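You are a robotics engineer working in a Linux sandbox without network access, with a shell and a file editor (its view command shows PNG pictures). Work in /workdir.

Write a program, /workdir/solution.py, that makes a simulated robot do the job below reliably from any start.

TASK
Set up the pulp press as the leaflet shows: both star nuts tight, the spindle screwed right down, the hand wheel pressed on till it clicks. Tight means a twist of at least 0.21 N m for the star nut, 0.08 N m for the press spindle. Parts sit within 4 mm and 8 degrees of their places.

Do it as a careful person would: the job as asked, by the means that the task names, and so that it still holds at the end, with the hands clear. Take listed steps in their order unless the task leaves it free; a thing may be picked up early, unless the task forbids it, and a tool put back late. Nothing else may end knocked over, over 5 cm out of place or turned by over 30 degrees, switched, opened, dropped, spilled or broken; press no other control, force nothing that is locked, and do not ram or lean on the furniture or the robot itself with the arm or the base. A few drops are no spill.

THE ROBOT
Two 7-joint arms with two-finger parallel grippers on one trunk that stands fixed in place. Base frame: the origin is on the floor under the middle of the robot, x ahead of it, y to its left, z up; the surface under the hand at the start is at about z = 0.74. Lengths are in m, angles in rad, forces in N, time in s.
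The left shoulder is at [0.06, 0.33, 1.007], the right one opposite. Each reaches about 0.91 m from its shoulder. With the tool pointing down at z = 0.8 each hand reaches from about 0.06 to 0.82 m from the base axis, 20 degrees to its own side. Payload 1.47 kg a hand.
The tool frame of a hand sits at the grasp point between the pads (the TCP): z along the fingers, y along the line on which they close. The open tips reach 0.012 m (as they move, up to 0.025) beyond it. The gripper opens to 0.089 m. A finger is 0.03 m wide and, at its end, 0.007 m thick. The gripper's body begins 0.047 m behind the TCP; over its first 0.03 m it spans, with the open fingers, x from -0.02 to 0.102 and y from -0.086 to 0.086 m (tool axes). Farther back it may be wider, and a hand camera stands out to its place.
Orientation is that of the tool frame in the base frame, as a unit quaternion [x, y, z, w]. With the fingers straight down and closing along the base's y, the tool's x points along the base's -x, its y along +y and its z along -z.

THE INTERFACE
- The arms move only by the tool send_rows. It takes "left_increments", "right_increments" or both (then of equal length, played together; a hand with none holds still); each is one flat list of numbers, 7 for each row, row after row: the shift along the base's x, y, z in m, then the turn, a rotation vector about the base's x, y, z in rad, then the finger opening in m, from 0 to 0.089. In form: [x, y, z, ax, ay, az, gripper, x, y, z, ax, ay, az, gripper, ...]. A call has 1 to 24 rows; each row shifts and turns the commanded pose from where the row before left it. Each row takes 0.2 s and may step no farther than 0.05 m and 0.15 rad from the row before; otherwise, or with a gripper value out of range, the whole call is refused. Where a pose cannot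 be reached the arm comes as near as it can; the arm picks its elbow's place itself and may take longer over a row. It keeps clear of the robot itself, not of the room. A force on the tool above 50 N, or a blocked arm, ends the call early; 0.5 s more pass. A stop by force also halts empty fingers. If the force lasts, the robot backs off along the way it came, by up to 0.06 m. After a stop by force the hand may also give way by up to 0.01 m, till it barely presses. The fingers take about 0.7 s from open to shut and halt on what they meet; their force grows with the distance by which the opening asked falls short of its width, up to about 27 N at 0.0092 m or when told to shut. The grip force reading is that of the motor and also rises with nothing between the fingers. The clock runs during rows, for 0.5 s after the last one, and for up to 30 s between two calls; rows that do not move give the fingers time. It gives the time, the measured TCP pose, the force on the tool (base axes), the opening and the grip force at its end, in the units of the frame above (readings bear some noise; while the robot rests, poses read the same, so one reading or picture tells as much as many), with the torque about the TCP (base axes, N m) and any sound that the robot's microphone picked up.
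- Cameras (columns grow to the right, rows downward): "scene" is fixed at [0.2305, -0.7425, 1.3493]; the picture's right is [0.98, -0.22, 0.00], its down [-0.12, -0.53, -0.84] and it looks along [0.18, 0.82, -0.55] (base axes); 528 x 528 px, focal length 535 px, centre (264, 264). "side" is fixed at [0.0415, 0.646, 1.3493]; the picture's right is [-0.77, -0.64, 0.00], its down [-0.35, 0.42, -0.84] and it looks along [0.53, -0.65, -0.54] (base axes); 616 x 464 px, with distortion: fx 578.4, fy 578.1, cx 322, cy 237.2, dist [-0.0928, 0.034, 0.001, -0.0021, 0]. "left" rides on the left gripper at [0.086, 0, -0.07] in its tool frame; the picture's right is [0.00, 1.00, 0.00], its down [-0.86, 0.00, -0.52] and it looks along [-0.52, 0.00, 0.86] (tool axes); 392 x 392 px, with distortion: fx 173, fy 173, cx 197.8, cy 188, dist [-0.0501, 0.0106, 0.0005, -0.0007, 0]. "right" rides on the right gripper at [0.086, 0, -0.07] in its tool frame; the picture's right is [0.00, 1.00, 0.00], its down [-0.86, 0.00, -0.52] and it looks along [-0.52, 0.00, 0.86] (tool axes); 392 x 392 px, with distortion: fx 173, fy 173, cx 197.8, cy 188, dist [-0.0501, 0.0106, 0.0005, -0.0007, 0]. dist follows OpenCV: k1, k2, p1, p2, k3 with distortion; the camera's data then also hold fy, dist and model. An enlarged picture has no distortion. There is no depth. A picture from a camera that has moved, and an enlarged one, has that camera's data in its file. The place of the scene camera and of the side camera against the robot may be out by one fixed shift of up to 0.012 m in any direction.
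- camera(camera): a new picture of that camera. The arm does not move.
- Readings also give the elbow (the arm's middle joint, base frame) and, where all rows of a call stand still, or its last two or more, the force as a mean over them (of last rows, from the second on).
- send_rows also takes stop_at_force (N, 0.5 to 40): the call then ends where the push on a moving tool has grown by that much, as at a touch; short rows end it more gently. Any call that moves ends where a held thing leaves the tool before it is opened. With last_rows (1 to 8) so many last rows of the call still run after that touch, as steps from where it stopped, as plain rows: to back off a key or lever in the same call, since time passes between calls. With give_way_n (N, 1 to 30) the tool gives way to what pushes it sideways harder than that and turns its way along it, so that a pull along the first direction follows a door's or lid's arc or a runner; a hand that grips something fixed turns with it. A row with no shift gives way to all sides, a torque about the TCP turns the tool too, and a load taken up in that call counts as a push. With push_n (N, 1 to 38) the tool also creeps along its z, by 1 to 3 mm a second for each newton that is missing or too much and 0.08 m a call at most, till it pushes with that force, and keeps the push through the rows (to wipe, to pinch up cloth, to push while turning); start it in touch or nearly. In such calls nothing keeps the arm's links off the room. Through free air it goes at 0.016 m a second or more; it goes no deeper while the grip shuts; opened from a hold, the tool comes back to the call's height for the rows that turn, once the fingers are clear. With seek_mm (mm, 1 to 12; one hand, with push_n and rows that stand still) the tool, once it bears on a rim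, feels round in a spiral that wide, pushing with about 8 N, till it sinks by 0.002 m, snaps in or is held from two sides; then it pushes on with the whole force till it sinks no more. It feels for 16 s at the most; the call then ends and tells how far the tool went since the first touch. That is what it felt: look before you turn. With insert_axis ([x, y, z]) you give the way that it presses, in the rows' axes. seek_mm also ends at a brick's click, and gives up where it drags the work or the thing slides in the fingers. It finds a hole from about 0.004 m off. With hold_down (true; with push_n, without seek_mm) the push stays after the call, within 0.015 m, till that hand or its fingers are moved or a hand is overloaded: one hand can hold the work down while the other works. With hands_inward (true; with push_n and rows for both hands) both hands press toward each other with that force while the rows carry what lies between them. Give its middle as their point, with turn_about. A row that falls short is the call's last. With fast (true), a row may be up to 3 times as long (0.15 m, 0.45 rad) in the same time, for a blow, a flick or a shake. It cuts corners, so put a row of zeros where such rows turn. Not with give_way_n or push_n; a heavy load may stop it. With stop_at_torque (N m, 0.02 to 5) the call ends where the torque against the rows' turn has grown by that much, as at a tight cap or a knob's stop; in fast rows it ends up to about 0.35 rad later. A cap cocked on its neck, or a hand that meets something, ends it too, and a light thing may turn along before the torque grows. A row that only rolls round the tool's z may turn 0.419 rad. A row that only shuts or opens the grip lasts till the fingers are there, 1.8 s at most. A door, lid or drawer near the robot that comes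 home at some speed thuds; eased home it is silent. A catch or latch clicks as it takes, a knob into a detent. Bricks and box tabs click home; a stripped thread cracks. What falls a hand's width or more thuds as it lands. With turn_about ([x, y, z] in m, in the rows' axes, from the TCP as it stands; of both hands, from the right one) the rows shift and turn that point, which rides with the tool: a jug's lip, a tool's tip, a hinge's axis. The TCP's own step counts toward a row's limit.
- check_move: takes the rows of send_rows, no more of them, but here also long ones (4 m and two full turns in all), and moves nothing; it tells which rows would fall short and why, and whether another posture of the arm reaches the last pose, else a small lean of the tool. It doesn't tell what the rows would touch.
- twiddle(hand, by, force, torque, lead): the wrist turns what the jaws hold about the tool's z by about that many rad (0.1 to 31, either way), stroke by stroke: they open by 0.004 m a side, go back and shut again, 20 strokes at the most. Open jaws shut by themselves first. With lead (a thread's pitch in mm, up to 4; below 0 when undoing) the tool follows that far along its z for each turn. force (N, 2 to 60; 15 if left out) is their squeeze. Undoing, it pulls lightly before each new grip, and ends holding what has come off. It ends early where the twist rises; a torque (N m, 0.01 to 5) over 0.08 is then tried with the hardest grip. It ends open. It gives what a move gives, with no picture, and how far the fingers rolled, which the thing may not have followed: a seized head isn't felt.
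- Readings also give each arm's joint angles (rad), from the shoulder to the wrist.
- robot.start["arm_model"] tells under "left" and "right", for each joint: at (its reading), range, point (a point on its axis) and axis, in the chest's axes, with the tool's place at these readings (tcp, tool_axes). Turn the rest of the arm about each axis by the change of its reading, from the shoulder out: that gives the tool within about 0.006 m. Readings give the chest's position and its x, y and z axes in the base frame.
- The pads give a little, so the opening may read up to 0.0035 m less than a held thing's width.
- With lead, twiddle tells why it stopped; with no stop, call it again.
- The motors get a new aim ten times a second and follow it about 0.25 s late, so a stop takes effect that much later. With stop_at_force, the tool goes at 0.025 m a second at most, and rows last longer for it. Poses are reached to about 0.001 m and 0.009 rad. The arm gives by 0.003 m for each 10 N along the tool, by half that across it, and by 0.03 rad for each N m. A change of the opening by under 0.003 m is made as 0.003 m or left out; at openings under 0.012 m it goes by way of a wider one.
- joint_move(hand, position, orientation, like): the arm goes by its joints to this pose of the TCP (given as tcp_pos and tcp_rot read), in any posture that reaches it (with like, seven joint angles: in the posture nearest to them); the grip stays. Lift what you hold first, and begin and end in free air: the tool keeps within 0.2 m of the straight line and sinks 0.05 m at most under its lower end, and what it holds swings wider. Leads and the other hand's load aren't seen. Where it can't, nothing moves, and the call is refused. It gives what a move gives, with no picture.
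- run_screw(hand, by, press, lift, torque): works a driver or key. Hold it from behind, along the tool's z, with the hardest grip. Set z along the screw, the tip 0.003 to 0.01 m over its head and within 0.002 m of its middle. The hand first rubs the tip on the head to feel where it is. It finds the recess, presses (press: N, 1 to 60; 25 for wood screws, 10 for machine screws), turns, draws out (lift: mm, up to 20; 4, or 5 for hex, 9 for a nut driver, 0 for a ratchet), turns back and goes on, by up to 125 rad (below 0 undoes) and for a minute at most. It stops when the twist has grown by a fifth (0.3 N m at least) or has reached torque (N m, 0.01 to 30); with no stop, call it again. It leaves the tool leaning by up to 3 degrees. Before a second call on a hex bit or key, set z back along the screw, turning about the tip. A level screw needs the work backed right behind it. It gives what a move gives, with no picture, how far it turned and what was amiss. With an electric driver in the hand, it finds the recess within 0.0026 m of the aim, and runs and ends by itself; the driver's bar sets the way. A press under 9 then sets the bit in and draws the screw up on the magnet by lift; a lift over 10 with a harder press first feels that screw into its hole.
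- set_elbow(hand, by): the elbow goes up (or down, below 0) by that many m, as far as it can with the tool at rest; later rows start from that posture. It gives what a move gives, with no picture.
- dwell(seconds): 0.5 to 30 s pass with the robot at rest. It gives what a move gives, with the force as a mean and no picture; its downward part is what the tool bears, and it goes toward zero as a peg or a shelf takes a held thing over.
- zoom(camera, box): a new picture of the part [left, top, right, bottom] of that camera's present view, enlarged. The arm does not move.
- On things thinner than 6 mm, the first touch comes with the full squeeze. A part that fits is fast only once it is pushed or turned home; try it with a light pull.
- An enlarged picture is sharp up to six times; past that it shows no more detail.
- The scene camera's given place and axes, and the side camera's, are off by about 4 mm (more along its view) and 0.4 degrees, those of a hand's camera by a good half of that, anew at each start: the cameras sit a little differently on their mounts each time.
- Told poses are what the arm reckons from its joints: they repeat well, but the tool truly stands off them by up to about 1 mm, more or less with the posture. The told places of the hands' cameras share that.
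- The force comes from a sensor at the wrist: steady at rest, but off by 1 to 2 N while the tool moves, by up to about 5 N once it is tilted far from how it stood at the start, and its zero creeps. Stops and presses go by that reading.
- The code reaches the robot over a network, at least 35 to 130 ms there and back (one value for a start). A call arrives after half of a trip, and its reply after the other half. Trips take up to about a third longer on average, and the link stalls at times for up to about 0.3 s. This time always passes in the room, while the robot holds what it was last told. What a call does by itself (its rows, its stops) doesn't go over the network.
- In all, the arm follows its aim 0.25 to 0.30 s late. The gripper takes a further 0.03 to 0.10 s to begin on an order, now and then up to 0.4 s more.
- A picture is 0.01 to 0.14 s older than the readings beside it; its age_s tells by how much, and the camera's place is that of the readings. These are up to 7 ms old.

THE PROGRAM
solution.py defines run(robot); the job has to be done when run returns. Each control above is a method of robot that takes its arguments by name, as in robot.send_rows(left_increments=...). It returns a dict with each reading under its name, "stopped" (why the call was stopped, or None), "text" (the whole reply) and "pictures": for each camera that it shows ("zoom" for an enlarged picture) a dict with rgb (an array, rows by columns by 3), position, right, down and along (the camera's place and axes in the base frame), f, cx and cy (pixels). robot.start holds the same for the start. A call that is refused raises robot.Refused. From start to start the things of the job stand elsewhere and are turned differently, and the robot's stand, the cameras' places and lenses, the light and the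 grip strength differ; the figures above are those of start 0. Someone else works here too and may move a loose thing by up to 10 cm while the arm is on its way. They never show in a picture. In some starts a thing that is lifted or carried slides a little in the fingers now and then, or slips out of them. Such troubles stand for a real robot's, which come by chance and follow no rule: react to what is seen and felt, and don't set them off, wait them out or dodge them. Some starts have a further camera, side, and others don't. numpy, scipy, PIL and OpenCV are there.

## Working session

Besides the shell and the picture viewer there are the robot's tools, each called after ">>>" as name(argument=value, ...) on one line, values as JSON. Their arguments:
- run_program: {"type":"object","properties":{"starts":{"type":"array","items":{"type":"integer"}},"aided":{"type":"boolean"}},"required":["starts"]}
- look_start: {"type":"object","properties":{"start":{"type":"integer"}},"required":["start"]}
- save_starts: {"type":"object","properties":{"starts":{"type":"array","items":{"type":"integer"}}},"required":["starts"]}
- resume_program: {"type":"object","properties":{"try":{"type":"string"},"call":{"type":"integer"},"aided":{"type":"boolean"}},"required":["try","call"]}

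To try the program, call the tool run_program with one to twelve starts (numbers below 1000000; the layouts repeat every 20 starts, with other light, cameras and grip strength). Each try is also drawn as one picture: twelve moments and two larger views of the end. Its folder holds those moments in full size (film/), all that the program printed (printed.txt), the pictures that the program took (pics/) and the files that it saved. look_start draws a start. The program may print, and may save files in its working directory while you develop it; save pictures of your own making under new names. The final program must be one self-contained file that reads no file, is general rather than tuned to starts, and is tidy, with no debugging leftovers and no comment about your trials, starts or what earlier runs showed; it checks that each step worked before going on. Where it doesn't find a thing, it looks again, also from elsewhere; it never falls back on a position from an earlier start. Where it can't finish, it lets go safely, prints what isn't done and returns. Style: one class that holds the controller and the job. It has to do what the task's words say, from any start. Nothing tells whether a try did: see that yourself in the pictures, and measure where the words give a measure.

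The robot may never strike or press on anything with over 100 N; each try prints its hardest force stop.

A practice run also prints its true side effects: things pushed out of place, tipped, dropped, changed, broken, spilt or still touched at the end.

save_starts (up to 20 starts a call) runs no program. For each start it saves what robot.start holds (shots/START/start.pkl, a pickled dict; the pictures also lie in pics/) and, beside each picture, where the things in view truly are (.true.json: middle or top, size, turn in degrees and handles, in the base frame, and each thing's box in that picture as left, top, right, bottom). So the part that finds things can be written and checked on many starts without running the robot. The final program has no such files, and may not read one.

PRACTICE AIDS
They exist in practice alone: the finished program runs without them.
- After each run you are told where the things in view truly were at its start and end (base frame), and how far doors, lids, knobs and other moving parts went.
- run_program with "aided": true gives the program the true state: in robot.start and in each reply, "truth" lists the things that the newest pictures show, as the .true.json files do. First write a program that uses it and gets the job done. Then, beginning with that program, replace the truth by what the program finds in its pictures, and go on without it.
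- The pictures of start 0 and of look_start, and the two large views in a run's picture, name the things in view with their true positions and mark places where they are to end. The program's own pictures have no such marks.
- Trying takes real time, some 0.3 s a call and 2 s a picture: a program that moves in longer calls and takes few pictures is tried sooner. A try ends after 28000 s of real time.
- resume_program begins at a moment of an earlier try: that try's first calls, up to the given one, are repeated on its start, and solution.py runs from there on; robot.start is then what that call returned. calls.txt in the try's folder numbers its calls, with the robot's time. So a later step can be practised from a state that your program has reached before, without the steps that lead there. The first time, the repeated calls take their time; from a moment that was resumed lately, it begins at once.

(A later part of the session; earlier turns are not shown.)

View /workdir/dev/a.png

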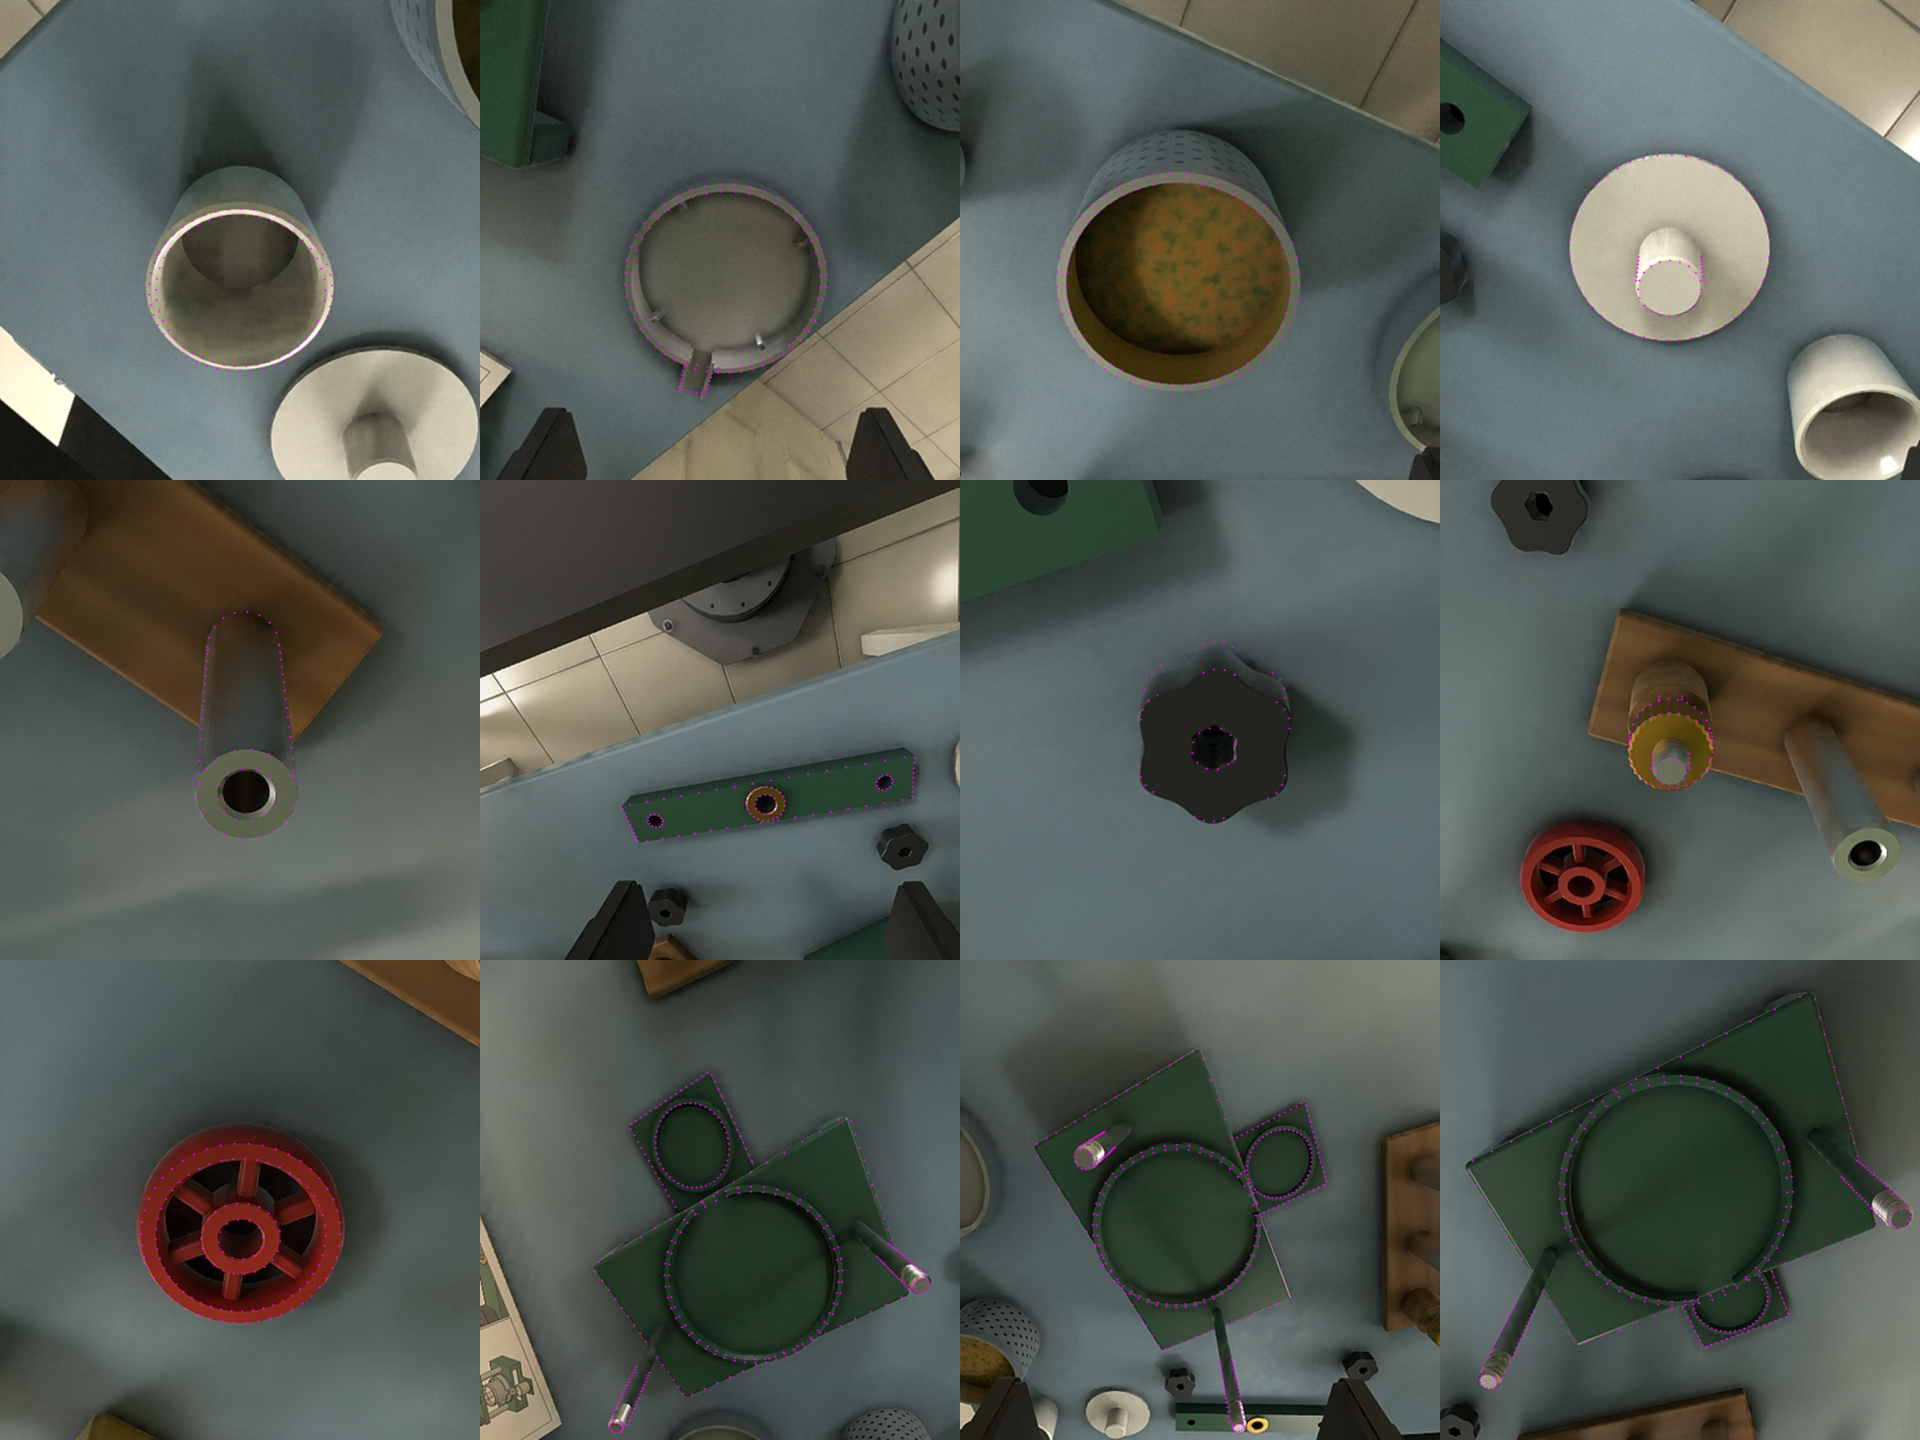

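```bash
cd /workdir; cat src/a_shapes.py
```

```text
"""Sets up the pulp press with two arms, guided by the hand cameras and by touch.

The order is the leaflet's: cup, pan, basket, plate, two columns, beam, two star nuts,
spindle, hand wheel. Poses are 4 x 4 matrices in the base frame; lengths are in metres.
"""
from collections import namedtuple
from types import SimpleNamespace

import cv2
import numpy as np
from numpy.linalg import inv, norm
from scipy.spatial.transform import Rotation

TABLE = 0.74
HANDS = ('left', 'right')
SIDE = {'left': 1, 'right': -1}
WIDE_OPEN = 0.089
TURN = 2 * np.pi


# ---------------------------------------------------------------- poses and solids

def pose(place=(0, 0, 0), turn=(0, 0, 0)):
    matrix = np.eye(4)
    matrix[:3, :3] = Rotation.from_rotvec(turn).as_matrix()
    matrix[:3, 3] = place
    return matrix


def spin(yaw, place=(0, 0, 0)):
    return pose(place, (0, 0, yaw))


def shifted(matrix, by):
    return pose(by) @ matrix


def apply(matrix, points):
    return np.asarray(points) @ matrix[:3, :3].T + matrix[:3, 3]


def turn_between(start, end):
    return Rotation.from_matrix(end[..., :3, :3] @ np.swapaxes(start[..., :3, :3], -1, -2)).as_rotvec()


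def yaw_of(matrix):
    return np.arctan2(-matrix[..., 0, 1], matrix[..., 1, 1])


def lean_of(matrix):
    return np.arccos(np.clip(abs(matrix[2, 2]), 0, 1))


def wrapped(angle, period=TURN):
    return (angle + period / 2) % period - period / 2


def grid(*axes):
    return np.stack(np.meshgrid(*axes, indexing='ij'), -1).reshape(-1, len(axes))


DOWN = pose(turn=(0, np.pi, 0))
Solid = namedtuple('Solid', 'middle half round')


def drum(radius, low, high, x=0.0, y=0.0):
    return Solid(np.array([x, y, (low + high) / 2]), np.array([radius, radius, (high - low) / 2]), True)


def block(*limits):
    ends = np.sort(np.reshape(limits, (3, 2)), axis=1)
    return Solid(ends.mean(1), (ends[:, 1] - ends[:, 0]) / 2, False)


def skin(solid, spacing=0.005):
    """Points all over the surface of a solid."""
    spacing = max(spacing, solid.half.max() / 20)
    points = grid(*[np.linspace(-h, h, int(2 * h / spacing) + 2) for h in solid.half])
    points = points[(np.abs(points) > solid.half - 1e-9).any(1)]
    if solid.round:
        flat = points[:, :2]
        flat *= np.abs(flat).max(1, keepdims=True) / (norm(flat, axis=1, keepdims=True) + 1e-12)
    return points + solid.middle


def hidden(points, eye, solids):
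    """Which points a solid hides from the eye."""
    covered = np.zeros(len(points), bool)
    ray = eye - points + 1e-9
    for solid in solids:
        start, half = points - solid.middle, solid.half - 0.0003
        ends = np.sort([(-half - start) / ray, (half - start) / ray], axis=0)
        enter, leave = np.maximum(ends[0].max(1), 0), np.minimum(ends[1].min(1), 1)
        hit = enter < leave
        if solid.round:
            nearest = -(start * ray)[:, :2].sum(1) / (ray * ray)[:, :2].sum(1)
            nearest = np.minimum(np.maximum(nearest, enter), leave)
            hit &= norm((start + nearest[:, None] * ray)[:, :2], axis=1) < half[0]
        covered |= hit
    return covered


def tip_of(opening):
    """How far the finger tips reach beyond the TCP."""
    return np.sqrt(0.055 ** 2 - (opening / 2 - 0.009) ** 2) - 0.030


def gripper(opening):
    """The gripper's solids in the tool frame: the two pads first, the four behind the camera last."""
    tip, gap = tip_of(opening), opening / 2
    fingers = [block(-wide, wide, side * (gap + inner), side * (gap + outer), tip - back, tip - front)
               for wide, inner, outer, front, back in ((0.015, 0, 0.007, 0, 0.040),
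                                                       (0.015, 0.007, 0.015, 0.011, 0.045),
                                                       (0.018, 0.004, 0.028, 0.040, 0.060))
               for side in (1, -1)]
    knuckle = max(gap + 0.041, 0.066)
    return fingers + [block(-0.020, 0.020, -knuckle, knuckle, -0.105, -0.040),
                      block(-0.038, 0.038, -0.052, 0.052, -0.170, -0.062),
                      block(0.065, 0.105, -0.018, 0.018, -0.095, -0.047),
                      block(0.030, 0.085, -0.010, 0.010, -0.140, -0.080),
                      block(-0.066, -0.030, -0.022, 0.022, -0.135, -0.080),
                      block(-0.055, 0.055, -0.055, 0.055, -0.300, -0.150)]


# ---------------------------------------------------------------- what the things look like
# An edge is an array of (point, direction) pairs in the thing's own frame.

def curve(points):
    steps = np.diff(points, axis=0)
    return np.stack([points[:-1] + steps / 2, steps / norm(steps, axis=1, keepdims=True)], 1)


def ring(radius, z, x=0.0, y=0.0, lobe=0.0):
    count = 48 if lobe else int(np.clip(radius * 2000, 12, 48))
    angle = np.linspace(0, TURN, count + 1)
    reach = radius / np.cos(np.pi / count) + lobe * np.cos(6 * angle)
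    return curve(np.column_stack([x + reach * np.cos(angle), y + reach * np.sin(angle), z + 0 * angle]))


def line(start, end):
    length = norm(np.subtract(end, start))
    return curve(np.linspace(start, end, int(np.clip(length / 0.003, 3, 16)) + 1))


def frame(x0, x1, y0, y1, z):
    corners = [(x0, y0, z), (x1, y0, z), (x1, y1, z), (x0, y1, z)]
    return np.concatenate([line(corners[i - 1], corners[i]) for i in range(4)])


def dots(radius, z, x=0.0, y=0.0):
    angle = np.arange(8) * TURN / 8 + 0.2
    return np.column_stack([x + radius * np.cos(angle), y + radius * np.sin(angle), z + 0 * angle])


def shape(solids, edges, colours, period=0.0, rests=(np.eye(4),), flanks=()):
    """period: the turn after which it looks the same, 0 if round. rests: its poses on the table.
    flanks: drums whose sides show as edges. colours: points by colour, the first at its heart."""
    return SimpleNamespace(solids=solids, edges=np.concatenate(edges), period=period, rests=rests,
                           flanks=flanks, skin=np.concatenate([skin(solid) for solid in solids]),
                           colours=[(name, np.array(points, float)) for name, points in colours])


def lying(height, slope=0.0):
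    return pose((0, 0, height), (np.pi / 2 + slope, 0, 0))


ROD = 0.073
ROD_TOP = 0.168
CUP_SEAT = -0.0857
SPINDLE = [drum(0.0138, -0.006, 0.006), drum(0.006, 0.006, 0.020),
           drum(0.0058, -0.022, -0.006), drum(0.0045, -0.046, -0.022)]
COLUMN = [drum(0.0094, 0, 0.086)]
SHAPES = {
    'stand': shape(
        [block(-0.09, 0.09, -0.058, 0.058, 0, 0.0488), block(-0.031, 0.031, -0.116, -0.058, 0, 0.005),
         drum(0.004, 0.05, ROD_TOP, ROD), drum(0.004, 0.05, ROD_TOP, -ROD)],
        [frame(-0.0895, 0.0895, -0.0576, 0.0576, 0.0488), ring(0.0574, 0.058), ring(0.0548, 0.058),
         frame(-0.0306, 0.0306, -0.1154, -0.05, 0.005), ring(0.0239, 0.01, 0, CUP_SEAT),
         ring(0.003, ROD_TOP, ROD), ring(0.003, ROD_TOP, -ROD)],
        [('green', dots(0.03, 0.05)), ('green', grid([-0.08, 0.08], [-0.048, -0.02, 0.02, 0.048], [0.05])),
         ('green', dots(0.018, 0.006, 0, CUP_SEAT))],
        TURN, flanks=[drum(0.004, 0.11, 0.165, ROD), drum(0.004, 0.11, 0.165, -ROD)]),
    'cup': shape(
        [drum(0.0232, 0, 0.04)], [ring(0.024, 0.04), ring(0.0222, 0.04)],
        [('plain', dots(0.012, 0.04)), ('white', dots(0.0231, 0.04))]),
    'pan': shape(
        [drum(0.052, 0, 0.024), block(-0.01, 0.01, -0.082, -0.05, 0.002, 0.008)],
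        [ring(0.052, 0.024), ring(0.0487, 0.024), line((-0.009, -0.056, 0.012), (-0.009, -0.082, 0.012)),
         line((0.009, -0.056, 0.012), (0.009, -0.082, 0.012)), line((-0.009, -0.082, 0.008), (0.009, -0.082, 0.008))],
        [('plain', dots(0.025, 0.024)), ('plain', grid([-0.003, 0.003], [-0.066, -0.076], [0.009]))], TURN),
    'basket': shape(
        [drum(0.04, 0, 0.06)], [ring(0.04, 0.06), ring(0.037, 0.06)],
        [('pulp', dots(0.015, 0.06)), ('plain', dots(0.0385, 0.06))]),
    'plate': shape(
        [drum(0.036, 0, 0.004), drum(0.011, 0.004, 0.03)], [ring(0.036, 0.0035), ring(0.0102, 0.03)],
        [('white', dots(0.005, 0.03)), ('white', dots(0.028, 0.004))], flanks=[drum(0.011, 0.006, 0.028)]),
    'column': shape(
        COLUMN, [ring(0.0094, 0.086), ring(0.0055, 0.086), ring(0.0094, 0)],
        [('plain', dots(0.0075, 0.086)), ('dark', dots(0.002, 0.086))],
        rests=[pose((0, 0, 0.01))], flanks=COLUMN),
    'beam': shape(
        [block(-0.09, 0.09, -0.014, 0.014, 0, 0.016), drum(0.012, 0.016, 0.019)],
        [frame(-0.09, 0.09, -0.014, 0.014, 0.016), ring(0.0119, 0.0185), ring(0.0066, 0.019),
         ring(0.0046, 0.016, ROD), ring(0.0046, 0.016, -ROD)],
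        [('gold', dots(0.0093, 0.019)),
         ('green', grid([-0.084, -0.055, -0.025, 0.025, 0.055, 0.084], [-0.008, 0.008], [0.016]))], np.pi),
    'nut': shape(
        [drum(0.0147, 0, 0.018)],
        [ring(0.0145, 0.0175, lobe=0.001), ring(0.0145, 0.0005, lobe=0.001), ring(0.0042, 0.018)],
        [('dark', dots(0.009, 0.018))], TURN / 6),
    'spindle': shape(
        SPINDLE, [ring(0.0135, 0.006), ring(0.0135, -0.006), ring(0.0048, 0.02), ring(0.0035, -0.046)],
        [('gold', np.vstack([dots(0.0138, 0), dots(0.01, 0.006)]))], TURN,
        [pose((0, 0, 0.056)), lying(0.0145, -0.2), lying(0.0145, 0.05), lying(0.024, -0.2)], SPINDLE),
    'wheel': shape(
        [drum(0.0285, 0, 0.015)], [ring(radius, 0.015) for radius in (0.0062, 0.011, 0.0235, 0.0276)],
        [('red', dots(0.0086, 0.015)), ('red', dots(0.0255, 0.015))]),
    'peg board': shape(
        [block(-0.026, 0.026, -0.088, 0.088, 0, 0.01), drum(0.015, 0.01, 0.04, 0, -0.06),
         drum(0.004, 0.01, 0.032), drum(0.004, 0.01, 0.032, 0, 0.06)],
        [frame(-0.026, 0.026, -0.088, 0.088, 0.0095), ring(0.015, 0.04, 0, -0.06), ring(0.0067, 0.04, 0, -0.06)],
        [('wood', grid([-0.019, 0.019], [-0.02, 0.02], [0.01])),
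         ('wood', grid([-0.019, 0.019], [-0.08, -0.04, 0.04, 0.08], [0.01]))], TURN),
    'bottle': shape(
        [drum(0.024, 0, 0.062), drum(0.014, 0.062, 0.08)], [ring(0.0125, 0.08), ring(0.0098, 0.08)],
        [('white', dots(0.0112, 0.08))]),
    'leaflet': shape(
        [block(0, 0.297, -0.23, 0.23, -0.004, 0)], [frame(0, 0.297, -0.21, 0.21, 0)],
        [('paper', grid([0.005], np.linspace(-0.04, 0.04, 4), [0])),
         ('paper', grid([0.005], np.linspace(-0.2, 0.2, 10), [0])),
         ('paper', grid([0.04, 0.08, 0.12], [-0.205, 0.205], [0])),
         ('table', grid([-0.005], np.linspace(-0.2, 0.2, 10), [0.012]))],
        TURN, [pose((0, 0, 0.002), (0, -1.08, 0))]),
}

# Colours as log(red / green), log(blue / green) and log brightness, each less the table's,
# and how far each of these may stray.
COLOURS = {
    'table': ((0, 0, 0), (0.1, 0.07, 0.6)),
    'green': ((-0.3, -0.4, -0.6), (0.2, 0.12, 0.5)),
    'plain': ((0.25, -0.2, 0), (0.13, 0.12, 0.6)),
    'white': ((0.28, -0.2, 0.4), (0.1, 0.1, 0.35)),
    'paper': ((0.28, -0.22, 0.35), (0.1, 0.1, 0.4)),
    'dark': ((0.2, -0.12, -1.0), (0.15, 0.15, 0.45)),
    'gold': ((0.5, -1.2, -0.3), (0.2, 0.5, 0.6)),
    'pulp': ((0.5, -1.0, -0.5), (0.2, 0.4, 0.6)),
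    'wood': ((0.65, -0.65, -0.2), (0.15, 0.2, 0.5)),
    'red': ((1.3, -0.2, -0.6), (0.35, 0.2, 0.5)),
}


class Setback(Exception):
    """A step did not go as it should."""


def thing(kind, place, quality=1.0):
    return SimpleNamespace(kind=kind, shape=SHAPES[kind], pose=place, quality=quality)
```

```bash
cd /workdir; cat src/b_vision.py; cat dev/vt.py; cat dev/t2.py; cat dev/ds.py
```

```text
    # ------------------------------------------------------------ seeing

    def make_view(self, hand, rgb, camera, focal, centre, tool, opening):
        """A picture with its geometry, and a coarse copy with colours and edge directions."""
        image = np.log(cv2.GaussianBlur(rgb.astype(np.float32), (0, 0), 0.7) + 12)
        lens = np.array([[focal, 0, centre[0]], [0, focal, centre[1]], [0, 0, 1]])
        scale = min(1.0, 900 * (camera[2, 3] - TABLE - 0.03) / focal)
        small = cv2.resize(image, None, fx=scale, fy=scale, interpolation=cv2.INTER_AREA)
        along_u, along_v = (cv2.Sobel(small, cv2.CV_32F, *order) / 8 for order in ((1, 0), (0, 1)))
        strength = np.sqrt((along_u ** 2 + along_v ** 2).sum(2))
        angle = np.arctan2(2 * (along_u * along_v).sum(2), (along_u ** 2 - along_v ** 2).sum(2))
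        strength = strength ** 2 / (strength ** 2 + 0.05 ** 2)
        ridges = [cv2.blur(cv2.dilate(strength * np.maximum(-np.cos(angle - step * TURN / 12), 0) ** 2,
                                      np.ones((3, 3))), (3, 3)) for step in range(12)]
        return SimpleNamespace(hand=hand, image=image, camera=camera, lens=lens, tool=tool, opening=opening,
                               scale=scale, ridges=np.stack(ridges), tints={},
                               colour=np.dstack([small[..., 0] - small[..., 1], small[..., 2] - small[..., 1],
                                                 small.mean(2)]))

    def eye(self, view, error=None):
        """The camera's pose, corrected by what calibration has found."""
        error = self.camera_error[view.hand] if error is None else error
        return view.camera @ pose(error[:3], error[3:])

    def project(self, view, points, error=None):
        image = apply(inv(self.eye(view, error)), points) @ view.lens.T
        return image[..., :2] / np.maximum(image[..., 2:], 1e-3)

    def coarse_pixels(self, view, points):
        """Rows and columns in the coarse copy, and which of them lie in the picture."""
        pixels = self.project(view, points) * view.scale
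        last = np.array(view.colour.shape[1::-1]) - 1
        column, row = np.moveaxis(np.clip(pixels, 0, last).astype(int), -1, 0)
        return row, column, ((pixels >= 0) & (pixels <= last)).all(-1)

    def tint(self, view, name):
        """How well each pixel of the coarse copy agrees with a colour."""
        if name not in view.tints:
            middle, spread = COLOURS[name]
            stray = (view.colour - self.table_colour[view.hand] - middle) / spread
            view.tints[name] = 1 / (1 + ((stray ** 2).sum(2) / 4) ** 2)
        return view.tints[name]

    def learn_table_colour(self, hand, views):
        patch = grid(np.arange(0.4, 0.62, 0.005), np.arange(-0.3, 0.3, 0.005), [TABLE])
        samples = []
        for view in views:
            row, column, inside = self.coarse_pixels(view, patch)
            samples.append(view.colour[row[inside], column[inside]])
        samples = np.concatenate(samples)
        blue = samples[:, 1] - samples[:, 0]
        self.table_colour[hand] = np.median(samples[blue > np.median(blue)], axis=0)

    @staticmethod
    def outline(form, eye):
        """The edges of a shape that show from an eye point given in its frame."""
        edges = [form.edges]
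        for flank in form.flanks:
            towards, radius, half = (eye - flank.middle)[:2], flank.half[0], flank.half[2]
            if norm(towards) > 2 * radius:
                for side in (-1, 1):
                    angle = np.arctan2(towards[1], towards[0]) + side * np.arccos(radius / norm(towards))
                    middle = flank.middle + radius * np.array([np.cos(angle), np.sin(angle), 0])
                    edges.append(line(middle - (0, 0, half), middle + (0, 0, half)))
        edges = np.concatenate(edges)
        return edges[~hidden(edges[:, 0], eye, form.solids)]

    def match(self, form, poses, views, heart_only=False):
        """How well the shape agrees with the pictures at each of many poses, from 0 to 1."""
        above = apply(inv(poses[0]), poses[0, :3, 3] + (0, 0, 0.5))
        edges = self.outline(form, above)
        edges = edges[::len(edges) // 60 + 1]
        turns, places = np.swapaxes(poses[:, :3, :3], 1, 2), poses[:, None, :3, 3]
        groups = form.colours[:1] if heart_only else form.colours
        total, seen = np.zeros((2, len(groups) + 1, len(poses)))
        for view in views:
            near = np.flatnonzero(self.coarse_pixels(view, places[:, 0])[2])
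            for index, (name, points) in enumerate(groups):
                points = points[~hidden(points, above, form.solids)]
                row, column, inside = self.coarse_pixels(view, points @ turns[near] + places[near])
                total[index, near] += (self.tint(view, name)[row, column] * inside).mean(1)
                seen[index, near] += inside.mean(1)
            if not heart_only:
                points = edges[:, 0] @ turns[near] + places[near]
                row, column, inside = self.coarse_pixels(view, points)
                way = self.project(view, points + 1e-3 * edges[:, 1] @ turns[near]) - self.project(view, points)
                step = np.round(np.arctan2(way[..., 1], way[..., 0]) * 12 / np.pi).astype(int) % 12
                total[-1, near] += (view.ridges[step, row, column] * inside).mean(1)
                seen[-1, near] += inside.mean(1)
        scores = total / np.maximum(seen, 0.8)
        return scores[0] if heart_only else scores[-1] * (0.1 + 0.9 * scores[:-1].mean(0))

    def trace(self, view, form, place, reach, error, screens):
        """Looks across each edge of a shape for the nearest edge in the picture."""
        eye = self.eye(view, error)[:3, 3]
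        edges = self.outline(form, apply(inv(place), eye))
        points = apply(place, edges[:, 0])
        pixels = self.project(view, points, error)
        way = self.project(view, apply(place, edges[:, 0] + 1e-4 * edges[:, 1]), error) - pixels
        way /= norm(way, axis=1, keepdims=True) + 1e-12
        size = np.median(apply(inv(self.eye(view, error)), points)[:, 2]) / view.lens[0, 0]
        reach = np.clip(reach / abs(size), 2, 30)
        keep = ((pixels > 3) & (pixels < np.array(view.image.shape[1::-1]) - 3)).all(1)
        for where, solids in [(view.tool, gripper(view.opening)[:-4])] + screens:
            keep &= ~hidden(apply(inv(where), points), apply(inv(where), eye), solids)
        if keep.sum() < 8:
            return None
        pixels, way = pixels[keep], way[keep]
        across = way[:, ::-1] * (1, -1)
        steps = np.arange(-reach - 1.5, reach + 1.6, 0.5)
        profile = 0
        for aside in (-1.5, 0, 1.5):
            spots = (pixels + aside * way - 0.5)[:, None] + across[:, None] * steps[:, None]
            profile += cv2.remap(view.image, spots.astype(np.float32), None, cv2.INTER_CUBIC,
                                 borderMode=cv2.BORDER_REPLICATE) / 3
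        slope = norm(profile[:, 2:] - profile[:, :-2], axis=2)
        before, middle, after = slope[:, :-2], slope[:, 1:-1], slope[:, 2:]
        peaks = np.where((middle >= before) & (middle >= after), middle, 0)
        best = np.arange(len(pixels)), (np.sqrt(peaks) * np.exp(-(steps[2:-2] / reach) ** 2)).argmax(1)
        bend = np.minimum((before - 2 * middle + after)[best], -1e-6)
        offset = steps[2:-2][best[1]] + np.clip(0.25 * (before - after)[best] / bend, -0.5, 0.5)
        return SimpleNamespace(view=view, points=edges[keep, 0], found=pixels + across * offset[:, None],
                               across=across * size, blur=max(0.0003, 0.6 * size),
                               weight=np.clip((peaks[best] - 0.015) / 0.05, 0, 1))

    def fit(self, item, views, slack, axes=np.eye(4), reach=0.003, screens=(), calibrate=False):
        """Fits a thing's edges to the pictures. slack says how far it may be off in each of three
        shifts and three turns about the given axes. Gives the thing as seen, with the share of its
        edges that were found. With calibrate, the camera's own error is fitted as well."""
        hand, turn = views[0].hand, axes[:3, :3]
        spread = np.concatenate([slack, np.array([2, 2, 4, 4, 4, 4]) * 1e-3 * calibrate])
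        free, values = np.flatnonzero(spread), np.zeros(12)

        def placed(guess):
            moved = pose(turn=turn @ guess[3:6]) @ shifted(item.pose, -item.pose[:3, 3])
            return shifted(moved, item.pose[:3, 3] + turn @ guess[:3])

        def misses(guess, traces):
            return np.concatenate([((self.project(t.view, apply(placed(guess), t.points),
                                                  guess[6:] if calibrate else None) - t.found) * t.across).sum(1)
                                   for t in traces])

        for window in np.geomspace(reach * 1.2, 0.0008, 7):
            traces = [self.trace(view, item.shape, placed(values), window, values[6:] if calibrate else None,
                                 list(screens)) for view in views]
            traces = [t for t in traces if t]
            if not traces:
                return thing(item.kind, item.pose, 0.0)
            miss = misses(values, traces)
            weight = np.concatenate([t.weight for t in traces])
            blur = np.concatenate([np.full(len(t.weight), t.blur) for t in traces])
            slopes = np.column_stack([(misses(values + 1e-5 * np.eye(12)[i], traces) - miss) / 1e-5 for i in free])
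            step, prior = np.zeros(len(free)), 1 / spread[free] ** 2
            for _ in range(8):
                trust = weight / (1 + ((miss + slopes @ step) / np.maximum(blur, window / 4)) ** 2)
                weighted = slopes.T * trust / (3 * blur) ** 2
                step = -np.linalg.solve(weighted @ slopes + np.diag(prior), weighted @ miss + prior * values[free])
            values[free] += step
        quality = np.mean(weight * (np.abs(miss + slopes @ step) < 1.5 * blur)) * min(1, len(miss) / 30)
        if calibrate:
            self.camera_error[hand] = values[6:]
        return thing(item.kind, placed(values), quality)

    def search(self, kind, views, low, high, rests=None, count=1):
        """The best matches for a kind of thing between two corners of the table, best first."""
        form = SHAPES[kind]
        found = []
        for rest in form.rests if rests is None else rests:
            period = form.period if lean_of(rest) > 0.5 or kind != 'spindle' else 0
            period = TURN if lean_of(rest) > 0.5 else period
            rough = np.arange(0, period, TURN / 30) if period > 2 and kind != 'pan' else [0]
            fine = np.arange(0, period or 0.01, 0.05)
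            cells = grid(np.arange(low[0], high[0], 0.003), np.arange(low[1], high[1], 0.003), [TABLE])
            heart = self.match(form, self.poses_at(cells, [0], rest), views, heart_only=True)
            cells = cells[heart > 0.4 * heart.max()] if heart.max() > 0 else cells[:1]
            cells = cells[np.argsort(-heart[heart > 0.4 * heart.max()])[:30000 // len(rough)]]
            if not len(cells):
                continue
            scores = self.match(form, self.poses_at(cells, rough, rest), views).reshape(len(cells), -1).max(1)
            for _ in range(count + 2):
                cell = cells[scores.argmax()]
                scores[norm(cells - cell, axis=1) < 0.015] = 0
                poses = self.poses_at(cell + grid(*[np.linspace(-0.003, 0.003, 5)] * 2, [0]), fine, rest)
                near = self.match(form, poses, views)
                found.append(thing(kind, poses[near.argmax()], near.max()))
        best = []
        for item in sorted(found, key=lambda other: -other.quality):
            if all(norm(item.pose[:2, 3] - other.pose[:2, 3]) > 0.02 for other in best):
                best.append(item)
        return best

    @staticmethod
    def poses_at(places, yaws, rest):
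        poses = np.tile([spin(yaw) @ rest for yaw in yaws], (len(places), 1, 1, 1))
        poses[..., :3, 3] += places[:, None]
        return poses.reshape(-1, 4, 4)

import sys,time; sys.path.insert(0,'/workdir/dev')
from ds import *
src=open('/workdir/src/a_shapes.py').read()+'class V:\n'+open('/workdir/src/b_vision.py').read()
exec(src)
np.set_printoptions(precision=4,suppress=True,linewidth=190)
NAME={'press stand':'stand','catch cup':'cup','spouted pan':'pan','pulp basket':'basket','pressing plate':'plate','press column':'column','press beam':'beam','star nut':'nut','press spindle':'spindle','hand wheel':'wheel','peg board':'peg board'}
def true_thing(t):
    n=t['name']; k=NAME.get(n,'bottle' if 'shot bottle' in n else 'leaflet' if 'leaflet' in n else None)
    if k is None: return None
    a=np.radians(t['yaw']); P=spin(a,[*t['centre'][:2],t['foot_top_z'][0]])
    if k=='stand': P=P@pose((0,.029,0))
    if k=='pan': P=P@pose((0,.015,0))
    if k=='leaflet': P=P@pose((0,-.0965,0))@spin(np.pi/2)@SHAPES[k].rests[0]
    if k=='spindle':
        P=spin(a,t['centre'])@pose(turn=(-np.radians(t['tilt']),0,0))@pose((0,0,.013))
    return thing(k,P)
def setup(n):
    d=load(n); j=V(); j.camera_error={h:np.zeros(6) for h in HANDS}; j.table_colour={}
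    vs=[]
    for v in d['views']:
        w=j.make_view(v['hand'],v['rgb'],v['cam'],v['f'],v['c'],v['tool'],v['width']); w.name=v['name']; w.rgb=v['rgb']; vs.append(w)
    for h in HANDS: j.learn_table_colour(h,[v for v in vs if v.hand==h and v.name=='survey'])
    T=[x for x in map(true_thing,d['truth']) if x]
    return j,vs,T
def draw(j,v,items,k=2,col=(255,0,255)):
    im=cv2.resize(v.rgb,None,fx=k,fy=k,interpolation=cv2.INTER_CUBIC)
    for it in items:
        e=j.outline(it.shape,apply(inv(it.pose),j.eye(v)[:3,3]))
        for u in j.project(v,apply(it.pose,e[:,0])):
            if abs(u).max()<1e4: cv2.circle(im,(int(u[0]*k*16-8),int(u[1]*k*16-8)),16,col,-1,cv2.LINE_AA,4)
    return im
def calib(j,vs,T):
    S=[t for t in T if t.kind=='stand'][0]; out=[]
    for h in HANDS:
        o=[v for v in vs if v.hand==h and v.name=='orbit']
        out.append(j.fit(S,o,(.01,.01,0,0,0,.1),reach=0.007,calibrate=True))
    return out
from vt import *
import collections
R=collections.defaultdict(list); ims=[]
for n in range(20):
    j,vs,T=setup(n); o=calib(j,vs,T)
    print(n,*[f"{np.round(j.camera_error[h]*1000,1)} q {s.quality:.2f} |" for h,s in zip(HANDS,o)])
    for k in('cup','pan','basket','plate','column','beam','nut','spindle','wheel'):
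        v=[x for x in vs if NAME.get(x.name)==k]
        if not v: continue
        t=min([t for t in T if t.kind==k],key=lambda t:norm((t.pose-v[0].tool)[:2,3]))
        if k=='nut': t=max([j.fit(thing(k,t.pose@spin(a)),v,(.003,.003,0,0,0,.3)) for a in(0,.35,.7)],key=lambda t:t.quality); 
        f=j.fit(t,v,(.005,.005,.005,*( (.1,.1,.1) if k=='spindle' else (0,0,.1))))
        R[k].append([*(f.pose-t.pose)[:3,3]*1000,np.degrees(norm(turn_between(t.pose,f.pose))),f.quality])
        if n==int(sys.argv[1]): ims.append(draw(j,v[0],[f]))
    if n==int(sys.argv[1]): ims+=[draw(j,v,[o[1]]) for v in vs if v.name=='orbit' and v.hand=='right'][:3]
for k,r in R.items(): r=np.array(r); print(k,'mean',r.mean(0).round(2),'sd',r.std(0).round(2),'min q',r[:,4].min().round(2),'max',abs(r[:,:3]).max(0).round(1))
tile(ims,4,w=480)
import glob,pickle,numpy as np,cv2
def load(n):
    f=sorted(glob.glob(f'/workdir/runs/01[234]_start{n}/views.pkl'))[-1]; return pickle.load(open(f,'rb'))
def tile(ims,cols,out='/workdir/dev/a.png',w=None):
    if w: ims=[cv2.resize(i,(w,int(i.shape[0]*w/i.shape[1])),interpolation=cv2.INTER_AREA if w<i.shape[1] else cv2.INTER_CUBIC) for i in ims]
    h=max(i.shape[0] for i in ims); w=max(i.shape[1] for i in ims)
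    M=np.zeros((h*((len(ims)+cols-1)//cols),w*cols,3),np.uint8)
    for k,i in enumerate(ims): M[k//cols*h:k//cols*h+i.shape[0],k%cols*w:k%cols*w+i.shape[1]]=i
    cv2.imwrite(out,M[...,::-1])
```

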